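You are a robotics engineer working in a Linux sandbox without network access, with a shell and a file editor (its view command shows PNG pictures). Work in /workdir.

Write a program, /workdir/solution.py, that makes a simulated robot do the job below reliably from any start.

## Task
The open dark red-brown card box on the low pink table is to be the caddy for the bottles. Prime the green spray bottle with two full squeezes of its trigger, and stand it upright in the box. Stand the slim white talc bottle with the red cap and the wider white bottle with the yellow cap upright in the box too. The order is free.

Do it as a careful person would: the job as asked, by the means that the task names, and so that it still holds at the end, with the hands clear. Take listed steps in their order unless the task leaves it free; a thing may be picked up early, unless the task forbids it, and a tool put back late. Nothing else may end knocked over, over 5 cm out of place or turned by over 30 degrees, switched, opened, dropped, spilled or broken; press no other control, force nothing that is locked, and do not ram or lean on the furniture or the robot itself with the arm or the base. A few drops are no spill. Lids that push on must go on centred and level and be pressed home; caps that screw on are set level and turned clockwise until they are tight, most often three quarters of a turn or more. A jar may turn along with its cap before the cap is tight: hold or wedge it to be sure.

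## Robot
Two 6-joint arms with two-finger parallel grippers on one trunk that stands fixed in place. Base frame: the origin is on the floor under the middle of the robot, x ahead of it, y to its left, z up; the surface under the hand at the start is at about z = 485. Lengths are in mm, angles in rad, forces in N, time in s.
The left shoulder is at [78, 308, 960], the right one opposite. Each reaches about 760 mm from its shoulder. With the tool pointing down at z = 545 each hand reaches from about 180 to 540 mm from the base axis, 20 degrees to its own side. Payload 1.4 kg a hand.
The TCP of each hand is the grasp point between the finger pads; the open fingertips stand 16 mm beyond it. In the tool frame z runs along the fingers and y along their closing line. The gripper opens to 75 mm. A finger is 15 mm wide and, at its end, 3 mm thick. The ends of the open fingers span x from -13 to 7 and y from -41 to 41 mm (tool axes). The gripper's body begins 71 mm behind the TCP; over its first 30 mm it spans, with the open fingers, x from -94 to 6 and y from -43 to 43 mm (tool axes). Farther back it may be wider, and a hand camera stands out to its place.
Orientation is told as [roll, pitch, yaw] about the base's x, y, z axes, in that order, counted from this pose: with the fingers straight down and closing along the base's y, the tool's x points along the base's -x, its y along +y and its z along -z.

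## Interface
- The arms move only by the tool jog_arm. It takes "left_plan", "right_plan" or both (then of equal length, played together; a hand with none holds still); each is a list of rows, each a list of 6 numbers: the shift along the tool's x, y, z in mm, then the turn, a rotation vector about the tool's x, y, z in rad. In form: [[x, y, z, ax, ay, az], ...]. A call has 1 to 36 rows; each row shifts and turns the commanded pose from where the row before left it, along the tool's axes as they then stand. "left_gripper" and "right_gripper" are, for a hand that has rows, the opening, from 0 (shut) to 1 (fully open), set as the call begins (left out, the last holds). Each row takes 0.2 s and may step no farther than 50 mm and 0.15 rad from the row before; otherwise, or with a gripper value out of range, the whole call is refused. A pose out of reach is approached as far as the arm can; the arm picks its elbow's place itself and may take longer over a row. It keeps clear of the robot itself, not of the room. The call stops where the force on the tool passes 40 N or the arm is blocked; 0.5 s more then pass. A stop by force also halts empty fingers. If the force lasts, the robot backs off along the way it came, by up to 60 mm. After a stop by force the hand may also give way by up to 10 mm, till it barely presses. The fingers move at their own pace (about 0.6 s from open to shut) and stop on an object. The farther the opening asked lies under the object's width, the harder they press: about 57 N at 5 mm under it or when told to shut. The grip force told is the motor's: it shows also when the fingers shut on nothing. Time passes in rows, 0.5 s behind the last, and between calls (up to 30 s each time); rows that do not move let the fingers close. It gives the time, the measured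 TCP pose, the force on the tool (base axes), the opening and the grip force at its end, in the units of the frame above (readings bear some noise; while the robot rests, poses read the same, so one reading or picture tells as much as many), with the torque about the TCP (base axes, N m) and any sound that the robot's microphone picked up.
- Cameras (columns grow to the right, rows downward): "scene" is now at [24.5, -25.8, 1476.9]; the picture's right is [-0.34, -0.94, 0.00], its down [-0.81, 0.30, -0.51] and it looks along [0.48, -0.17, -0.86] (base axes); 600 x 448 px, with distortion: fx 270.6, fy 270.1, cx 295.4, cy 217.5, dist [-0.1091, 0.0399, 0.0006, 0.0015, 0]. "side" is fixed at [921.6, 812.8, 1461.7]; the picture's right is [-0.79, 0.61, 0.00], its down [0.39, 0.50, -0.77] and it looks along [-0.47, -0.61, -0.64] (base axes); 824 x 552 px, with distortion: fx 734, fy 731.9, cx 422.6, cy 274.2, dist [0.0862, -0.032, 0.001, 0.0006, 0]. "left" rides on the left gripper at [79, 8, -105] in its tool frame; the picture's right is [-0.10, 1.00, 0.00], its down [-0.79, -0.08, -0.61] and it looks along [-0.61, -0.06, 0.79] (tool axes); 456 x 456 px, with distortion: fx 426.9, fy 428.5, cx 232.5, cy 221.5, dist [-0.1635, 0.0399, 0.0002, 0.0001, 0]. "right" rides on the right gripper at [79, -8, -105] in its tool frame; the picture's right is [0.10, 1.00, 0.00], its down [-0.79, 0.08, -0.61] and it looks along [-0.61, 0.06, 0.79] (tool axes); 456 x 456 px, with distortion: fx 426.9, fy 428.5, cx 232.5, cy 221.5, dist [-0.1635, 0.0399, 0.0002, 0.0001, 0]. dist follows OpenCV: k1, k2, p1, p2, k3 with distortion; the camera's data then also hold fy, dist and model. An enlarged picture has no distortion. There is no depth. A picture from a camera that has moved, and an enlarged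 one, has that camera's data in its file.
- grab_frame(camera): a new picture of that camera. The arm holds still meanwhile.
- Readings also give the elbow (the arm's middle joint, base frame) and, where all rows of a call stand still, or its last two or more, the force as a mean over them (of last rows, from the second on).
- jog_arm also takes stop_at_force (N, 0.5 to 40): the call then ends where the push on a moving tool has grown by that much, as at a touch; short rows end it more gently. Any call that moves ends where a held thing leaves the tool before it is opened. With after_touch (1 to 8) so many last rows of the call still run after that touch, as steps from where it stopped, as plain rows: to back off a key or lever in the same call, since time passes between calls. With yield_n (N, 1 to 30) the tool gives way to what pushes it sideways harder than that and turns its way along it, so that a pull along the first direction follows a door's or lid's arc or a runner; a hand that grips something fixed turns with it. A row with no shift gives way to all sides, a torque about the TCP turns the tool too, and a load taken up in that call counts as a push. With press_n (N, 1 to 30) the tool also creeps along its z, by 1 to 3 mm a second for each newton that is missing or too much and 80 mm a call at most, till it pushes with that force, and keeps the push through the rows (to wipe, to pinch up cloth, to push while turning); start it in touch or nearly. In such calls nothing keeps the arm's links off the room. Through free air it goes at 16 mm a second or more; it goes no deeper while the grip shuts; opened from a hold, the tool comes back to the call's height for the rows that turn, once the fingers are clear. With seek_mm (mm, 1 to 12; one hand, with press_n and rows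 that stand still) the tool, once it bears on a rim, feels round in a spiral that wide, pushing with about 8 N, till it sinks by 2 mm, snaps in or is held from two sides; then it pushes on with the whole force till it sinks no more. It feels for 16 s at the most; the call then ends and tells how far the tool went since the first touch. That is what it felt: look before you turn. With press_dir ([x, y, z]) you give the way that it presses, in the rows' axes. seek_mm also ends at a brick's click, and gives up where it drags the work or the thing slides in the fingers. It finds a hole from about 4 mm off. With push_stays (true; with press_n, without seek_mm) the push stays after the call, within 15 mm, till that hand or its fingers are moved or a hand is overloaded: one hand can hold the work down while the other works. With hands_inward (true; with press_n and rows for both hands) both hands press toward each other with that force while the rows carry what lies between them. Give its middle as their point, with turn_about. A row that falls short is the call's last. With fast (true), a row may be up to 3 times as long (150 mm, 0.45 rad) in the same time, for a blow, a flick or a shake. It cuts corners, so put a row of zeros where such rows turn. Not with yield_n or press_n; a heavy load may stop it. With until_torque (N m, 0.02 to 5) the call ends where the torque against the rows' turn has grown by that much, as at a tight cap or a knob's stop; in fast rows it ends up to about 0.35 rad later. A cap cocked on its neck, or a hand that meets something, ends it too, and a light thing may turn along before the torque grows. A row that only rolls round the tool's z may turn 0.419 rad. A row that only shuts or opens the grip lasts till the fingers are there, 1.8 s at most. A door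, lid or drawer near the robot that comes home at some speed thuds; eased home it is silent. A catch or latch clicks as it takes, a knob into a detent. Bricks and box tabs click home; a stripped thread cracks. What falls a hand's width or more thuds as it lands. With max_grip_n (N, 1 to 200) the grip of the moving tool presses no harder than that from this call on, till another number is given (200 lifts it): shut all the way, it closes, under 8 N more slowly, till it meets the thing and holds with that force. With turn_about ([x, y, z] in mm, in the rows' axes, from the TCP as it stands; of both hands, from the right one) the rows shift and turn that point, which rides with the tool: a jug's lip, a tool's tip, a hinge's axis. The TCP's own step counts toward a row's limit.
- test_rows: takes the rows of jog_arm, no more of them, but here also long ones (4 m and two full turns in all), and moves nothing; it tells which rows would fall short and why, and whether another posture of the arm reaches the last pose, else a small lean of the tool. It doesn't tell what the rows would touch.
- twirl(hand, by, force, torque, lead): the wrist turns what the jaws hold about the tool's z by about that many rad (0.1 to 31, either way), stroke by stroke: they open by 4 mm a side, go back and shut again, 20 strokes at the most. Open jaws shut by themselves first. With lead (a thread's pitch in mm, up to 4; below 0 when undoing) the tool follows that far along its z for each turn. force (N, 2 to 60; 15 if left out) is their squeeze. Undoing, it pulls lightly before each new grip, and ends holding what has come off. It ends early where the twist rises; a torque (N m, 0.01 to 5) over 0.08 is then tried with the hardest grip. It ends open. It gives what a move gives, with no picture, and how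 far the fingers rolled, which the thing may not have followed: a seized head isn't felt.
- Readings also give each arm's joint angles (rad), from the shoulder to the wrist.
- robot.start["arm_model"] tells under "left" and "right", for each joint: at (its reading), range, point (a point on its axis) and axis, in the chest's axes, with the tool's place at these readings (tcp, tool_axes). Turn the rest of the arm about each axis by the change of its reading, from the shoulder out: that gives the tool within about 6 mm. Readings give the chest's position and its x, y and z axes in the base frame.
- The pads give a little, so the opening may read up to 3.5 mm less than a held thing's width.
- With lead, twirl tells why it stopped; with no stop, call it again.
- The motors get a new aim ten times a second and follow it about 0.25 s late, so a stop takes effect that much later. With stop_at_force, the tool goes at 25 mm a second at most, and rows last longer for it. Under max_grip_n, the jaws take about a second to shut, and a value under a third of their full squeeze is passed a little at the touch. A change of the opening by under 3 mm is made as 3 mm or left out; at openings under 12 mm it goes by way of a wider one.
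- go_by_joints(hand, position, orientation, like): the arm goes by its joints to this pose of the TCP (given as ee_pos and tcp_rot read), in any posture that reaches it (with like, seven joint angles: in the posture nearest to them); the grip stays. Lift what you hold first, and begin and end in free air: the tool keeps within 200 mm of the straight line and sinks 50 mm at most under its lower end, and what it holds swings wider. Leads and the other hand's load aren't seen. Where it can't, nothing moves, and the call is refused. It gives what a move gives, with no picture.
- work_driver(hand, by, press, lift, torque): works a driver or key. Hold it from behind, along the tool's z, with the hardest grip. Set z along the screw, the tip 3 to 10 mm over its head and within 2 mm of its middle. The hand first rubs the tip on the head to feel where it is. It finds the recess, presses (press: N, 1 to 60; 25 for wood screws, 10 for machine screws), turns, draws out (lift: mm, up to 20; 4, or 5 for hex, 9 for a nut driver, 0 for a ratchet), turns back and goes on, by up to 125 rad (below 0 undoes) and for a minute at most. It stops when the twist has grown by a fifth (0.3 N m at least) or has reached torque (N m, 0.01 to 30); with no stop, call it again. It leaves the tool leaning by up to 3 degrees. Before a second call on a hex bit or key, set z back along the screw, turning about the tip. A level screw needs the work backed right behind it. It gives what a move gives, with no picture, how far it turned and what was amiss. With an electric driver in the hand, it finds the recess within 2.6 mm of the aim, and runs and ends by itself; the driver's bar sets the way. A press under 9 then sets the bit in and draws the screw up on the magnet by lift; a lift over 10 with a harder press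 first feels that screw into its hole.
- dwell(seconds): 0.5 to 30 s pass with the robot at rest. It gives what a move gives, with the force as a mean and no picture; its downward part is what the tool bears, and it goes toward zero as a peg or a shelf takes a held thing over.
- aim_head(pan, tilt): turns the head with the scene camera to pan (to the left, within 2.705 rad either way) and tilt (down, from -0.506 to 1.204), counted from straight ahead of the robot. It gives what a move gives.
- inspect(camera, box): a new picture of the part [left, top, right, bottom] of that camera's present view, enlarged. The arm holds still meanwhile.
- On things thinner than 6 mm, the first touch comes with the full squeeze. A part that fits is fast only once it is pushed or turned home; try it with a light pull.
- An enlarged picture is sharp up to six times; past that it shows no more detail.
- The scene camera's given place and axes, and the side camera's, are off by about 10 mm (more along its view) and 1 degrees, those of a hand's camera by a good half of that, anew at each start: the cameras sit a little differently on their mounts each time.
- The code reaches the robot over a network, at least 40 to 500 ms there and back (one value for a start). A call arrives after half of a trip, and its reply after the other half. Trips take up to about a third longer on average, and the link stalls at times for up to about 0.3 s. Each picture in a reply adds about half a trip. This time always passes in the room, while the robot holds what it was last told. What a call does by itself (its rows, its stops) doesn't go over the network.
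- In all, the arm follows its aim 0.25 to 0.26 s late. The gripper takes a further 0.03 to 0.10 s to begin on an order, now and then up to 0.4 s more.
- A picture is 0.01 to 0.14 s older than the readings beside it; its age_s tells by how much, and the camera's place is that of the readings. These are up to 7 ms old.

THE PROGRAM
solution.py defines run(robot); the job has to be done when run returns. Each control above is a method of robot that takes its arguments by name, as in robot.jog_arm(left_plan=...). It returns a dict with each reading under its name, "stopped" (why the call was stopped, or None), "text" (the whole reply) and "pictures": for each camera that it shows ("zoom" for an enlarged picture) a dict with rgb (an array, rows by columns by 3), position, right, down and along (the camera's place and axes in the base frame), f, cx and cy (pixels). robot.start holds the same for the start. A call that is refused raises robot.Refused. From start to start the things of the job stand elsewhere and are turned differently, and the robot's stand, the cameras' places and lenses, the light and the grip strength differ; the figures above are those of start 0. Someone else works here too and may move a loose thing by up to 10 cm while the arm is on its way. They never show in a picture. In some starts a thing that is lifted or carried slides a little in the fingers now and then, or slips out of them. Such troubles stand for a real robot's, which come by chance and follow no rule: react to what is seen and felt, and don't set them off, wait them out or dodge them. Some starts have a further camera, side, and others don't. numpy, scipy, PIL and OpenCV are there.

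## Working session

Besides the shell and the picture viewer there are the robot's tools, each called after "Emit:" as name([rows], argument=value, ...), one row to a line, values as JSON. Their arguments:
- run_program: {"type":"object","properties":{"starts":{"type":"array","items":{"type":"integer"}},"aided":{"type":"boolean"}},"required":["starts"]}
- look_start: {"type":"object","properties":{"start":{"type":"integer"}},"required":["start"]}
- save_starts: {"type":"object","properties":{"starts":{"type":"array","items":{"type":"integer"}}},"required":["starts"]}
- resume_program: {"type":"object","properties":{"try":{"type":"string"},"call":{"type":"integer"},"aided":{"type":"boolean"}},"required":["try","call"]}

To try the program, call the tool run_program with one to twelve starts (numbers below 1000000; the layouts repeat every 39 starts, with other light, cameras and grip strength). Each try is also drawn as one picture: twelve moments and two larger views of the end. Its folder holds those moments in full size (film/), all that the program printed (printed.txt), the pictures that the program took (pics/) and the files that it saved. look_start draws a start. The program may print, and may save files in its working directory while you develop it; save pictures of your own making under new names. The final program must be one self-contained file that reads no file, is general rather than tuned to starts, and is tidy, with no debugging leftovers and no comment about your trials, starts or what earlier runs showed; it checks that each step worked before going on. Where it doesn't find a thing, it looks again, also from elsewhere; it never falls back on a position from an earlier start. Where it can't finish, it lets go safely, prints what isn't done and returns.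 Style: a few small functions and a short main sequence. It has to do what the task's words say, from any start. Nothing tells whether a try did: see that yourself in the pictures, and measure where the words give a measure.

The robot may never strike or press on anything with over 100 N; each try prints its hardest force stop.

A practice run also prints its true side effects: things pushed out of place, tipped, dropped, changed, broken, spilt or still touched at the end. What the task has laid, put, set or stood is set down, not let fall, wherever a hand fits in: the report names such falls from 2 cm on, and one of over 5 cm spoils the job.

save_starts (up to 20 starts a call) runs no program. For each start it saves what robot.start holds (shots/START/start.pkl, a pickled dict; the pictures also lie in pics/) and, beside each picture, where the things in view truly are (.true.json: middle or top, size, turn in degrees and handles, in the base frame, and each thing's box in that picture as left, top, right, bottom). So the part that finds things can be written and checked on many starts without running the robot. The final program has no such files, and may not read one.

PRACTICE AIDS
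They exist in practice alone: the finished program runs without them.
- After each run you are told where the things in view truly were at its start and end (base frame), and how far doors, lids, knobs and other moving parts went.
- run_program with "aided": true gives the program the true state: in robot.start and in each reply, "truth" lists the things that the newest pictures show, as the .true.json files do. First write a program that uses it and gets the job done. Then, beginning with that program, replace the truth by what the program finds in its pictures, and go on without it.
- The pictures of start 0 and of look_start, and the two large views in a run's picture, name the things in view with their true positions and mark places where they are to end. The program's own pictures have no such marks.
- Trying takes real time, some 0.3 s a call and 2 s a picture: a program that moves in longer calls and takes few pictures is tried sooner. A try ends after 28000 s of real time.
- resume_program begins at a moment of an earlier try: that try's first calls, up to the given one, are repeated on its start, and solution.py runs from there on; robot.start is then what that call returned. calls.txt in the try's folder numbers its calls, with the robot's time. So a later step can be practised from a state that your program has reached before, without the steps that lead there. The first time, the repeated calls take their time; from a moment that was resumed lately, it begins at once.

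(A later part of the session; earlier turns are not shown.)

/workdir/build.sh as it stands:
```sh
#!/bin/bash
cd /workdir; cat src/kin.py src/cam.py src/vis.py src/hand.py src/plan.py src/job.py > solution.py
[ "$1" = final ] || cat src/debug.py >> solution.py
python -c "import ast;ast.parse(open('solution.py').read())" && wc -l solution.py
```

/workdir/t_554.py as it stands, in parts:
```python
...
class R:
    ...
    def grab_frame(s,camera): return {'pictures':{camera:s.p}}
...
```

View /workdir/runs/063_start695/film.png

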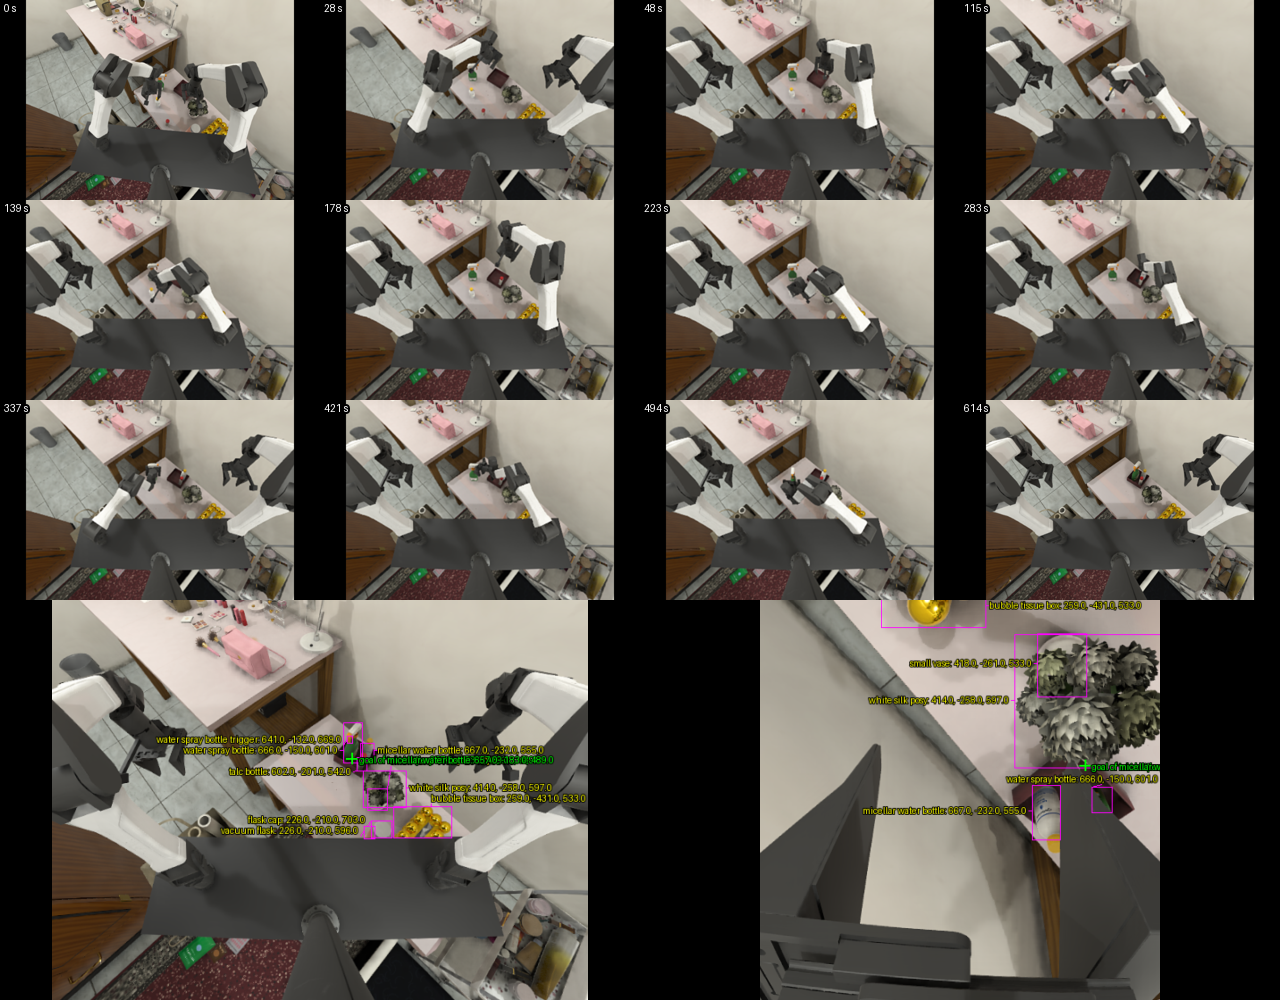

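Emit:
run_program(starts=[699,700,701])

```text
start 699: the program ran to its end; ended at 544 s after 249 calls; force stops 0; side effects: none; picture: runs/064_start699/film.png
truly, at the start (base frame, mm): water spray bottle trigger middle [285.0, 15.0, 665.0], turned to -0.0 degrees (shut 0.0, open 20.0); water spray bottle middle [279.0, 45.0, 597.0], turned 102.0 degrees; gift case top [607.0, 20.0, 489.0], turned 19.0 degrees; talc bottle middle [255.0, -153.0, 538.0], turned 132.0 degrees; micellar water bottle middle [430.0, -2.0, 551.0], turned -34.0 degrees; white silk posy middle [475.0, -226.0, 597.0], turned 90.0 degrees; flask cap middle [308.0, -325.0, 703.0], turned 90.0 degrees; talc bottle cap middle [255.0, -153.0, 585.0], turned 132.0 degrees; vacuum flask middle [308.0, -325.0, 596.0], turned 90.0 degrees; lid middle [430.0, -2.0, 612.0], turned -34.0 degrees; small vase middle [480.0, -225.0, 533.0], turned 90.0 degrees; bubble tissue box middle [488.0, -457.0, 533.0], turned 87.0 degrees; keepsake box middle [607.0, 20.0, 510.0], turned 19.0 degrees
truly, at the end (base frame, mm): water spray bottle trigger middle [581.0, -29.0, 669.0], turned to -0.0 degrees (shut 0.0, open 20.0); water spray bottle middle [610.0, -19.0, 601.0], turned 19.0 degrees; gift case top [607.0, 20.0, 489.0], turned 19.0 degrees; talc bottle middle [572.0, 46.0, 542.0], turned -121.0 degrees; micellar water bottle middle [633.0, 63.0, 555.0], turned -72.0 degrees; flask cap middle [308.0, -325.0, 703.0], turned 90.0 degrees; vacuum flask middle [308.0, -325.0, 596.0], turned 90.0 degrees; white silk posy middle [475.0, -226.0, 597.0], turned 90.0 degrees; soft handbag middle [481.0, 750.0, 823.0]; bubble tissue box middle [488.0, -457.0, 533.0], turned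 87.0 degrees; pink shoulder strap middle [562.0, 748.0, 782.0]
truly, parts that move: water spray bottle trigger turns from 0 (shut) to 20 (open) degrees: -0 at the start, -0 to 20 on the way, -0 at the end; black compact lid turns from 0 (shut) to 120 (open) degrees: -0 at the start, -0 to -0 on the way, -0 at the end

start 700: the program ran to its end; ended at 623 s after 321 calls; force stops 0; side effects: none; picture: runs/064_start700/film.png
truly, at the start (base frame, mm): water spray bottle trigger middle [489.0, 170.0, 665.0], turned to -0.0 degrees (shut 0.0, open 20.0); water spray bottle middle [519.0, 163.0, 597.0], turned -14.0 degrees; gift case top [658.0, -104.0, 489.0], turned -9.0 degrees; talc bottle middle [332.0, 25.0, 538.0], turned 142.0 degrees; micellar water bottle middle [401.0, 105.0, 551.0], turned 45.0 degrees; flask cap middle [243.0, -122.0, 703.0], turned 45.0 degrees; white silk posy middle [431.0, -170.0, 597.0], turned 45.0 degrees; talc bottle cap middle [332.0, 25.0, 585.0], turned 142.0 degrees; vacuum flask middle [243.0, -122.0, 596.0], turned 45.0 degrees; lid middle [401.0, 105.0, 612.0], turned 45.0 degrees; small vase middle [435.0, -173.0, 533.0], turned 45.0 degrees; bubble tissue box middle [276.0, -343.0, 533.0], turned 42.0 degrees; keepsake box middle [658.0, -104.0, 510.0], turned -9.0 degrees
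truly, at the end (base frame, mm): water spray bottle trigger middle [656.0, -94.0, 669.0], turned to -0.0 degrees (shut 0.0, open 20.0); water spray bottle middle [682.0, -110.0, 601.0], turned -31.0 degrees; gift case top [659.0, -104.0, 489.0], turned -9.0 degrees; talc bottle middle [637.0, -50.0, 542.0], turned 166.0 degrees; micellar water bottle middle [620.0, -136.0, 555.0], turned -27.0 degrees; flask cap middle [243.0, -122.0, 703.0], turned 45.0 degrees; white silk posy middle [431.0, -170.0, 597.0], turned 45.0 degrees; bubble tissue box middle [276.0, -343.0, 533.0], turned 42.0 degrees
truly, parts that move: water spray bottle trigger turns from 0 (shut) to 20 (open) degrees: -0 at the start, -0 to 20 on the way, -0 at the end; desk lamp switch slides from 0 (shut) to 2 (open) mm: -0 at the start, -0 to -0 on the way, -0 at the end

start 701: the program ran to its end; ended at 368 s after 197 calls; force stops 0; side effects: none; picture: runs/064_start701/film.png
truly, at the start (base frame, mm): water spray bottle trigger middle [495.0, 94.0, 665.0], turned to -0.0 degrees (shut 0.0, open 20.0); water spray bottle middle [525.0, 90.0, 597.0], turned -9.0 degrees; gift case top [611.0, -184.0, 489.0], turned -160.0 degrees; talc bottle middle [378.0, -124.0, 538.0], turned 98.0 degrees; micellar water bottle middle [368.0, -35.0, 551.0], turned -140.0 degrees; white silk posy middle [358.0, -289.0, 597.0], turned 45.0 degrees; flask cap middle [170.0, -241.0, 703.0], turned 45.0 degrees; talc bottle cap middle [378.0, -124.0, 585.0], turned 98.0 degrees; lid middle [368.0, -35.0, 612.0], turned -140.0 degrees; small vase middle [363.0, -292.0, 533.0], turned 45.0 degrees; vacuum flask middle [170.0, -241.0, 596.0], turned 45.0 degrees; keepsake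 box middle [611.0, -184.0, 510.0], turned -160.0 degrees; bubble tissue box middle [204.0, -462.0, 533.0], turned 42.0 degrees
truly, at the end (base frame, mm): water spray bottle trigger middle [615.0, -189.0, 669.0], turned to -0.0 degrees (shut 0.0, open 20.0); water spray bottle middle [642.0, -202.0, 601.0], turned -26.0 degrees; gift case top [611.0, -184.0, 489.0], turned -160.0 degrees; talc bottle middle [600.0, -250.0, 542.0], turned 98.0 degrees; micellar water bottle middle [567.0, -156.0, 555.0], turned -120.0 degrees; white silk posy middle [358.0, -289.0, 597.0], turned 45.0 degrees; flask cap middle [170.0, -241.0, 703.0], turned 45.0 degrees; bubble tissue box middle [204.0, -462.0, 533.0], turned 42.0 degrees; small vase middle [363.0, -292.0, 533.0], turned 45.0 degrees; vacuum flask middle [170.0, -241.0, 596.0], turned 45.0 degrees
truly, parts that move: water spray bottle trigger turns from 0 (shut) to 20 (open) degrees: -0 at the start, -0 to 20 on the way, -0 at the end
```

```bash
cd /workdir && cat > solution.py <<'EOF'
def run(robot):
    print(robot.start['text'][:1100])
    for cam in ('right', 'side', 'scene'):
        try:
            r = robot.grab_frame(camera=cam)
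        except robot.Refused as e:
            print(e); continue
        print(cam, [(t['name'], t['centre']) for t in r.get('truth') or [] if 'spray' in t['name']])
EOF
python - <<'EOF'
from PIL import Image, ImageDraw
import glob
runs=['063_start688','063_start691','063_start694','063_start695','063_start696','063_start697','063_start698','064_start699','064_start700','064_start701']
out=Image.new('RGB',(4*400,3*340))
for i,r in enumerate(runs):
    f=sorted(glob.glob(f'/workdir/runs/{r}/pics/*_zoom.png'))[-1]
    im=Image.open(f).convert('RGB'); w,h=im.size
    im=im.crop((int(w*.33),int(h*.1),int(w*.83),int(h*.1+w*.425))).resize((400,340),Image.LANCZOS)
    ImageDraw.Draw(im).text((4,4),r[-3:],fill=(255,255,0))
    out.paste(im,(i%4*400,i//4*340))
out.save('/tmp/ends.png')
EOF
```

```text
(no output)
```

Emit:
resume_program(try="063_start695", call=190, aided=true)

```text
start 695: the program ran to its end; ended at 442 s after 3 calls; force stops 0; side effects: spray is still touched; spray does not stay where it was left; picture: runs/065_start695/film.png
truly, at the start (base frame, mm): water spray bottle trigger middle [662.0, 26.0, 665.0], turned to -0.0 degrees (shut 0.0, open 20.0); water spray bottle middle [662.0, 56.0, 597.0], turned 90.0 degrees; gift case top [657.0, -183.0, 489.0], turned -37.0 degrees; talc bottle middle [298.0, -30.0, 538.0], turned 178.0 degrees; micellar water bottle middle [477.0, 68.0, 551.0], turned 39.0 degrees; flask cap middle [226.0, -210.0, 703.0], turned 45.0 degrees; lid middle [477.0, 68.0, 612.0], turned 39.0 degrees; white silk posy middle [414.0, -258.0, 597.0], turned 45.0 degrees; talc bottle cap middle [298.0, -30.0, 585.0], turned 178.0 degrees; vacuum flask middle [226.0, -210.0, 596.0], turned 45.0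 degrees; small vase middle [418.0, -261.0, 533.0], turned 45.0 degrees; bubble tissue box middle [259.0, -431.0, 533.0], turned 42.0 degrees; keepsake box middle [657.0, -183.0, 510.0], turned -37.0 degrees
truly, at the end (base frame, mm): water spray bottle trigger middle [620.0, 14.0, 705.0], turned to -0.0 degrees (shut 0.0, open 20.0); water spray bottle middle [628.0, 36.0, 634.0], turned 56.0 degrees; gift case top [657.0, -183.0, 489.0], turned -37.0 degrees; talc bottle middle [602.0, -201.0, 542.0], turned -179.0 degrees; micellar water bottle middle [667.0, -232.0, 555.0], turned -43.0 degrees; talc bottle cap middle [602.0, -201.0, 589.0], turned -179.0 degrees; lid middle [667.0, -232.0, 616.0], turned -43.0 degrees; keepsake box middle [657.0, -183.0, 510.0], turned -37.0 degrees; white silk posy middle [414.0, -258.0, 597.0], turned 45.0 degrees; small vase middle [418.0, -261.0, 533.0], turned 45.0 degrees
truly, parts that move: water spray bottle trigger turns from 0 (shut) to 20 (open) degrees: -0 at the start, -0 to 20 on the way, -0 at the end
t: 439.9
left_ee_pos: [327.6, 417.9, 931.9]
left_tcp_rot: [-0.036, 0.056, -0.011]
left_wrist_force: [-0.4, -0.9, 0.0]
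left_wrist_torque: [0.0, -0.02, 0.04]
left_finger_gap: 75.1
left_gripper_force: 0.0
left_joint angles: [-0.368, 0.307, 0.0, 1.672, 1.227, 1.557, -0.377]
left_elbow: [153.0, 335.9, 1212.0]
right_ee_pos: [643.3, 49.7, 741.3]
right_tcp_rot: [0.321, -1.129, 0.657]
right_wrist_force: [1.2, -0.3, -2.9]
right_wrist_torque: [0.15, -0.19, 0.04]
right_finger_gap: 23.8
right_gripper_force: 58.1
right_joint angles: [0.422, 1.403, 0.0, 0.906, -0.248, 1.042, -0.115]
right_elbow: [315.9, -185.1, 1004.1]
right joints allow a turn about the tool's z of: [2.094, -1.92]
chest position: [0.1, 0.1, 959.9]
chest axes: [[1.0, 0.0, -0.0001], [0.0, 1.0, 0.0], [0.0001, 0.0, 1.0]]
head pan, tilt: [-0.002, 1.148]
stops so far: 1
stopped in row 11 (right hand): the arm was blocked; the commanded pose is now the measured one
right [('water spray bottle trigger', [620.0, 14.0, 706.0]), ('water spray bottle', [628.0, 36.0, 635.0])]
side [('water spray bottle trigger', [620.0, 14.0, 706.0]), ('water spray bottle', [628.0, 36.0, 635.0])]
scene [('water spray bottle trigger', [620.0, 14.0, 705.0]), ('water spray bottle', [628.0, 36.0, 635.0])]
```

```bash
cd /workdir && ./build.sh final && cmp solution.py old/solution_060_final.py && echo restored
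```

```text
1305 solution.py
restored
```

View /tmp/ends.png

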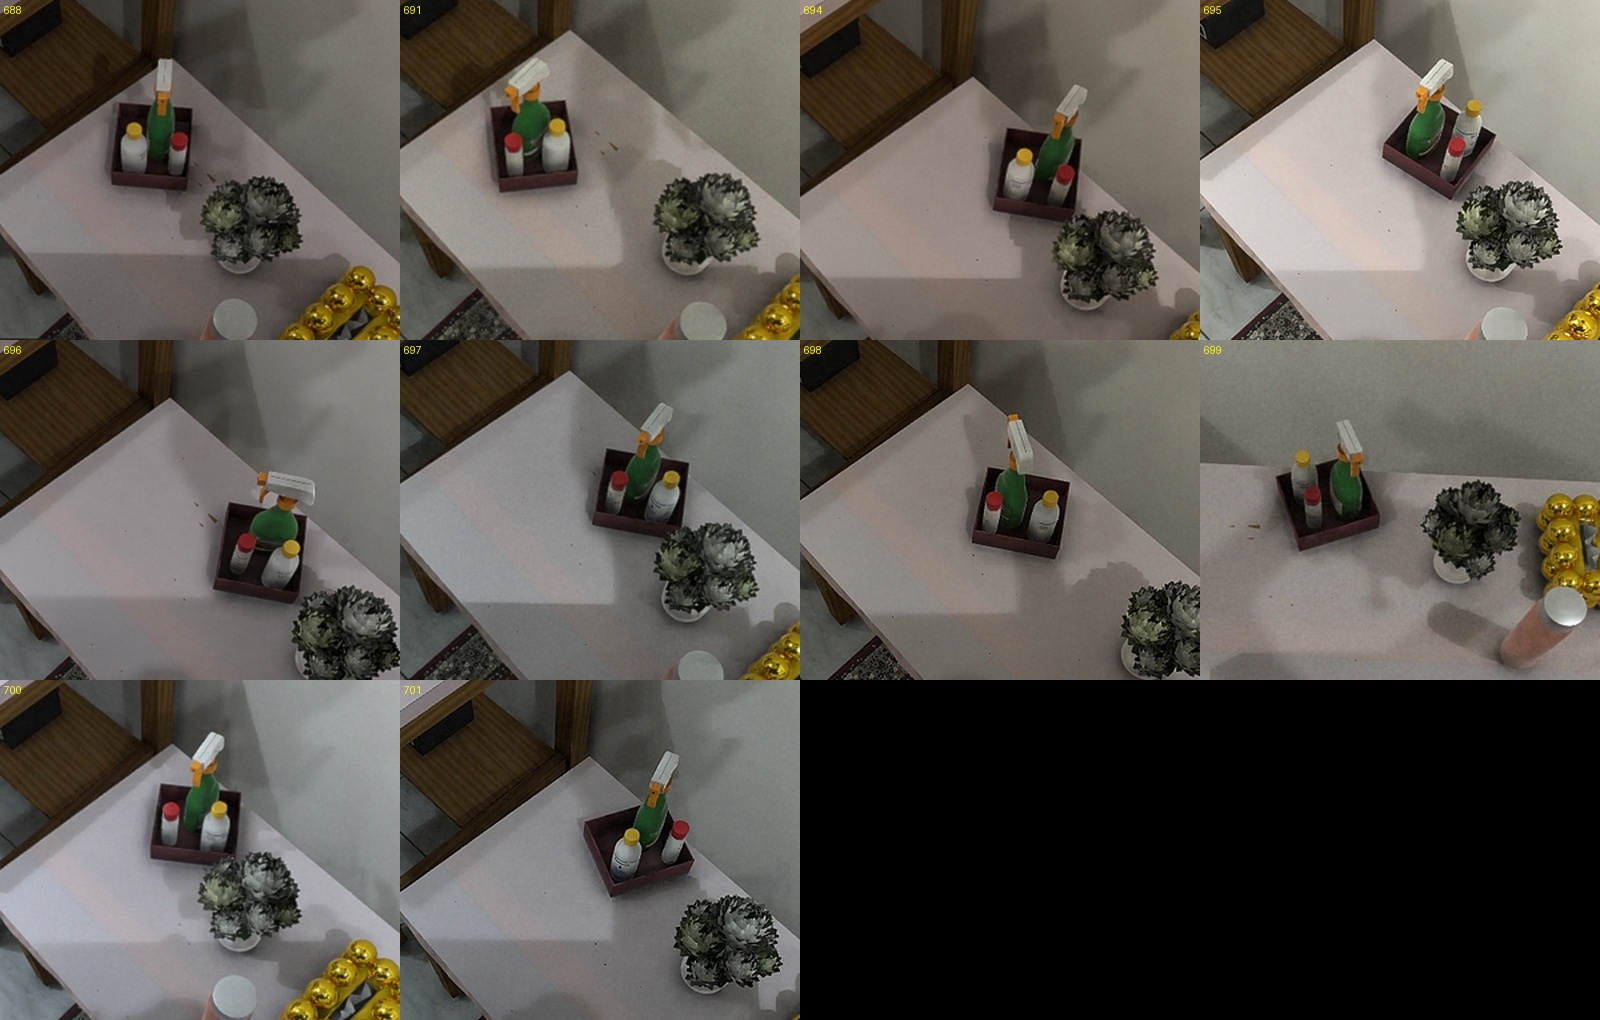

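```bash
cd /workdir && cmp solution.py runs/064_start701/solution.py && echo "solution.py is the version tried" && python -c "import ast;ast.parse(open('solution.py').read())" && grep -nE "open\(|truth|pickle|imwrite|\.save\(|import os|start [0-9]" solution.py; ls -d runs/060_* runs/062_* runs/063_* runs/064_* | wc -l; grep -H . runs/06[0234]_*/printed.txt | cut -c1-150
```

```text
solution.py is the version tried
39
runs/060_start682/printed.txt:Trouble: the spray bottle is out of reach that way
runs/060_start692/printed.txt:Trouble: the left arm was stopped: stopped in row 8 (left hand): the held thing left the tool; the commanded pose is now
runs/060_start692/printed.txt:Not done: the spray bottle hasn't been stood in the box.
runs/062_start666/printed.txt:Trouble: the left arm was stopped: stopped in row 2 (left hand): the held thing left the tool; the commanded pose is now
runs/062_start669/printed.txt:Trouble: the right arm was stopped: stopped in row 8 (right hand): the held thing left the tool; the commanded pose is n
runs/062_start677/printed.txt:Trouble: the left arm was stopped: stopped in row 7 (left hand): the held thing left the tool; the commanded pose is now
runs/063_start680/printed.txt:Trouble: the talc bottle isn't where it was
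runs/063_start695/printed.txt:Trouble: the right arm was stopped: stopped in row 11 (right hand): the arm was blocked; the commanded pose is now the m
runs/063_start698/printed.txt:Trouble: the left arm was stopped: stopped in row 8 (left hand): the held thing left the tool; the commanded pose is now
```

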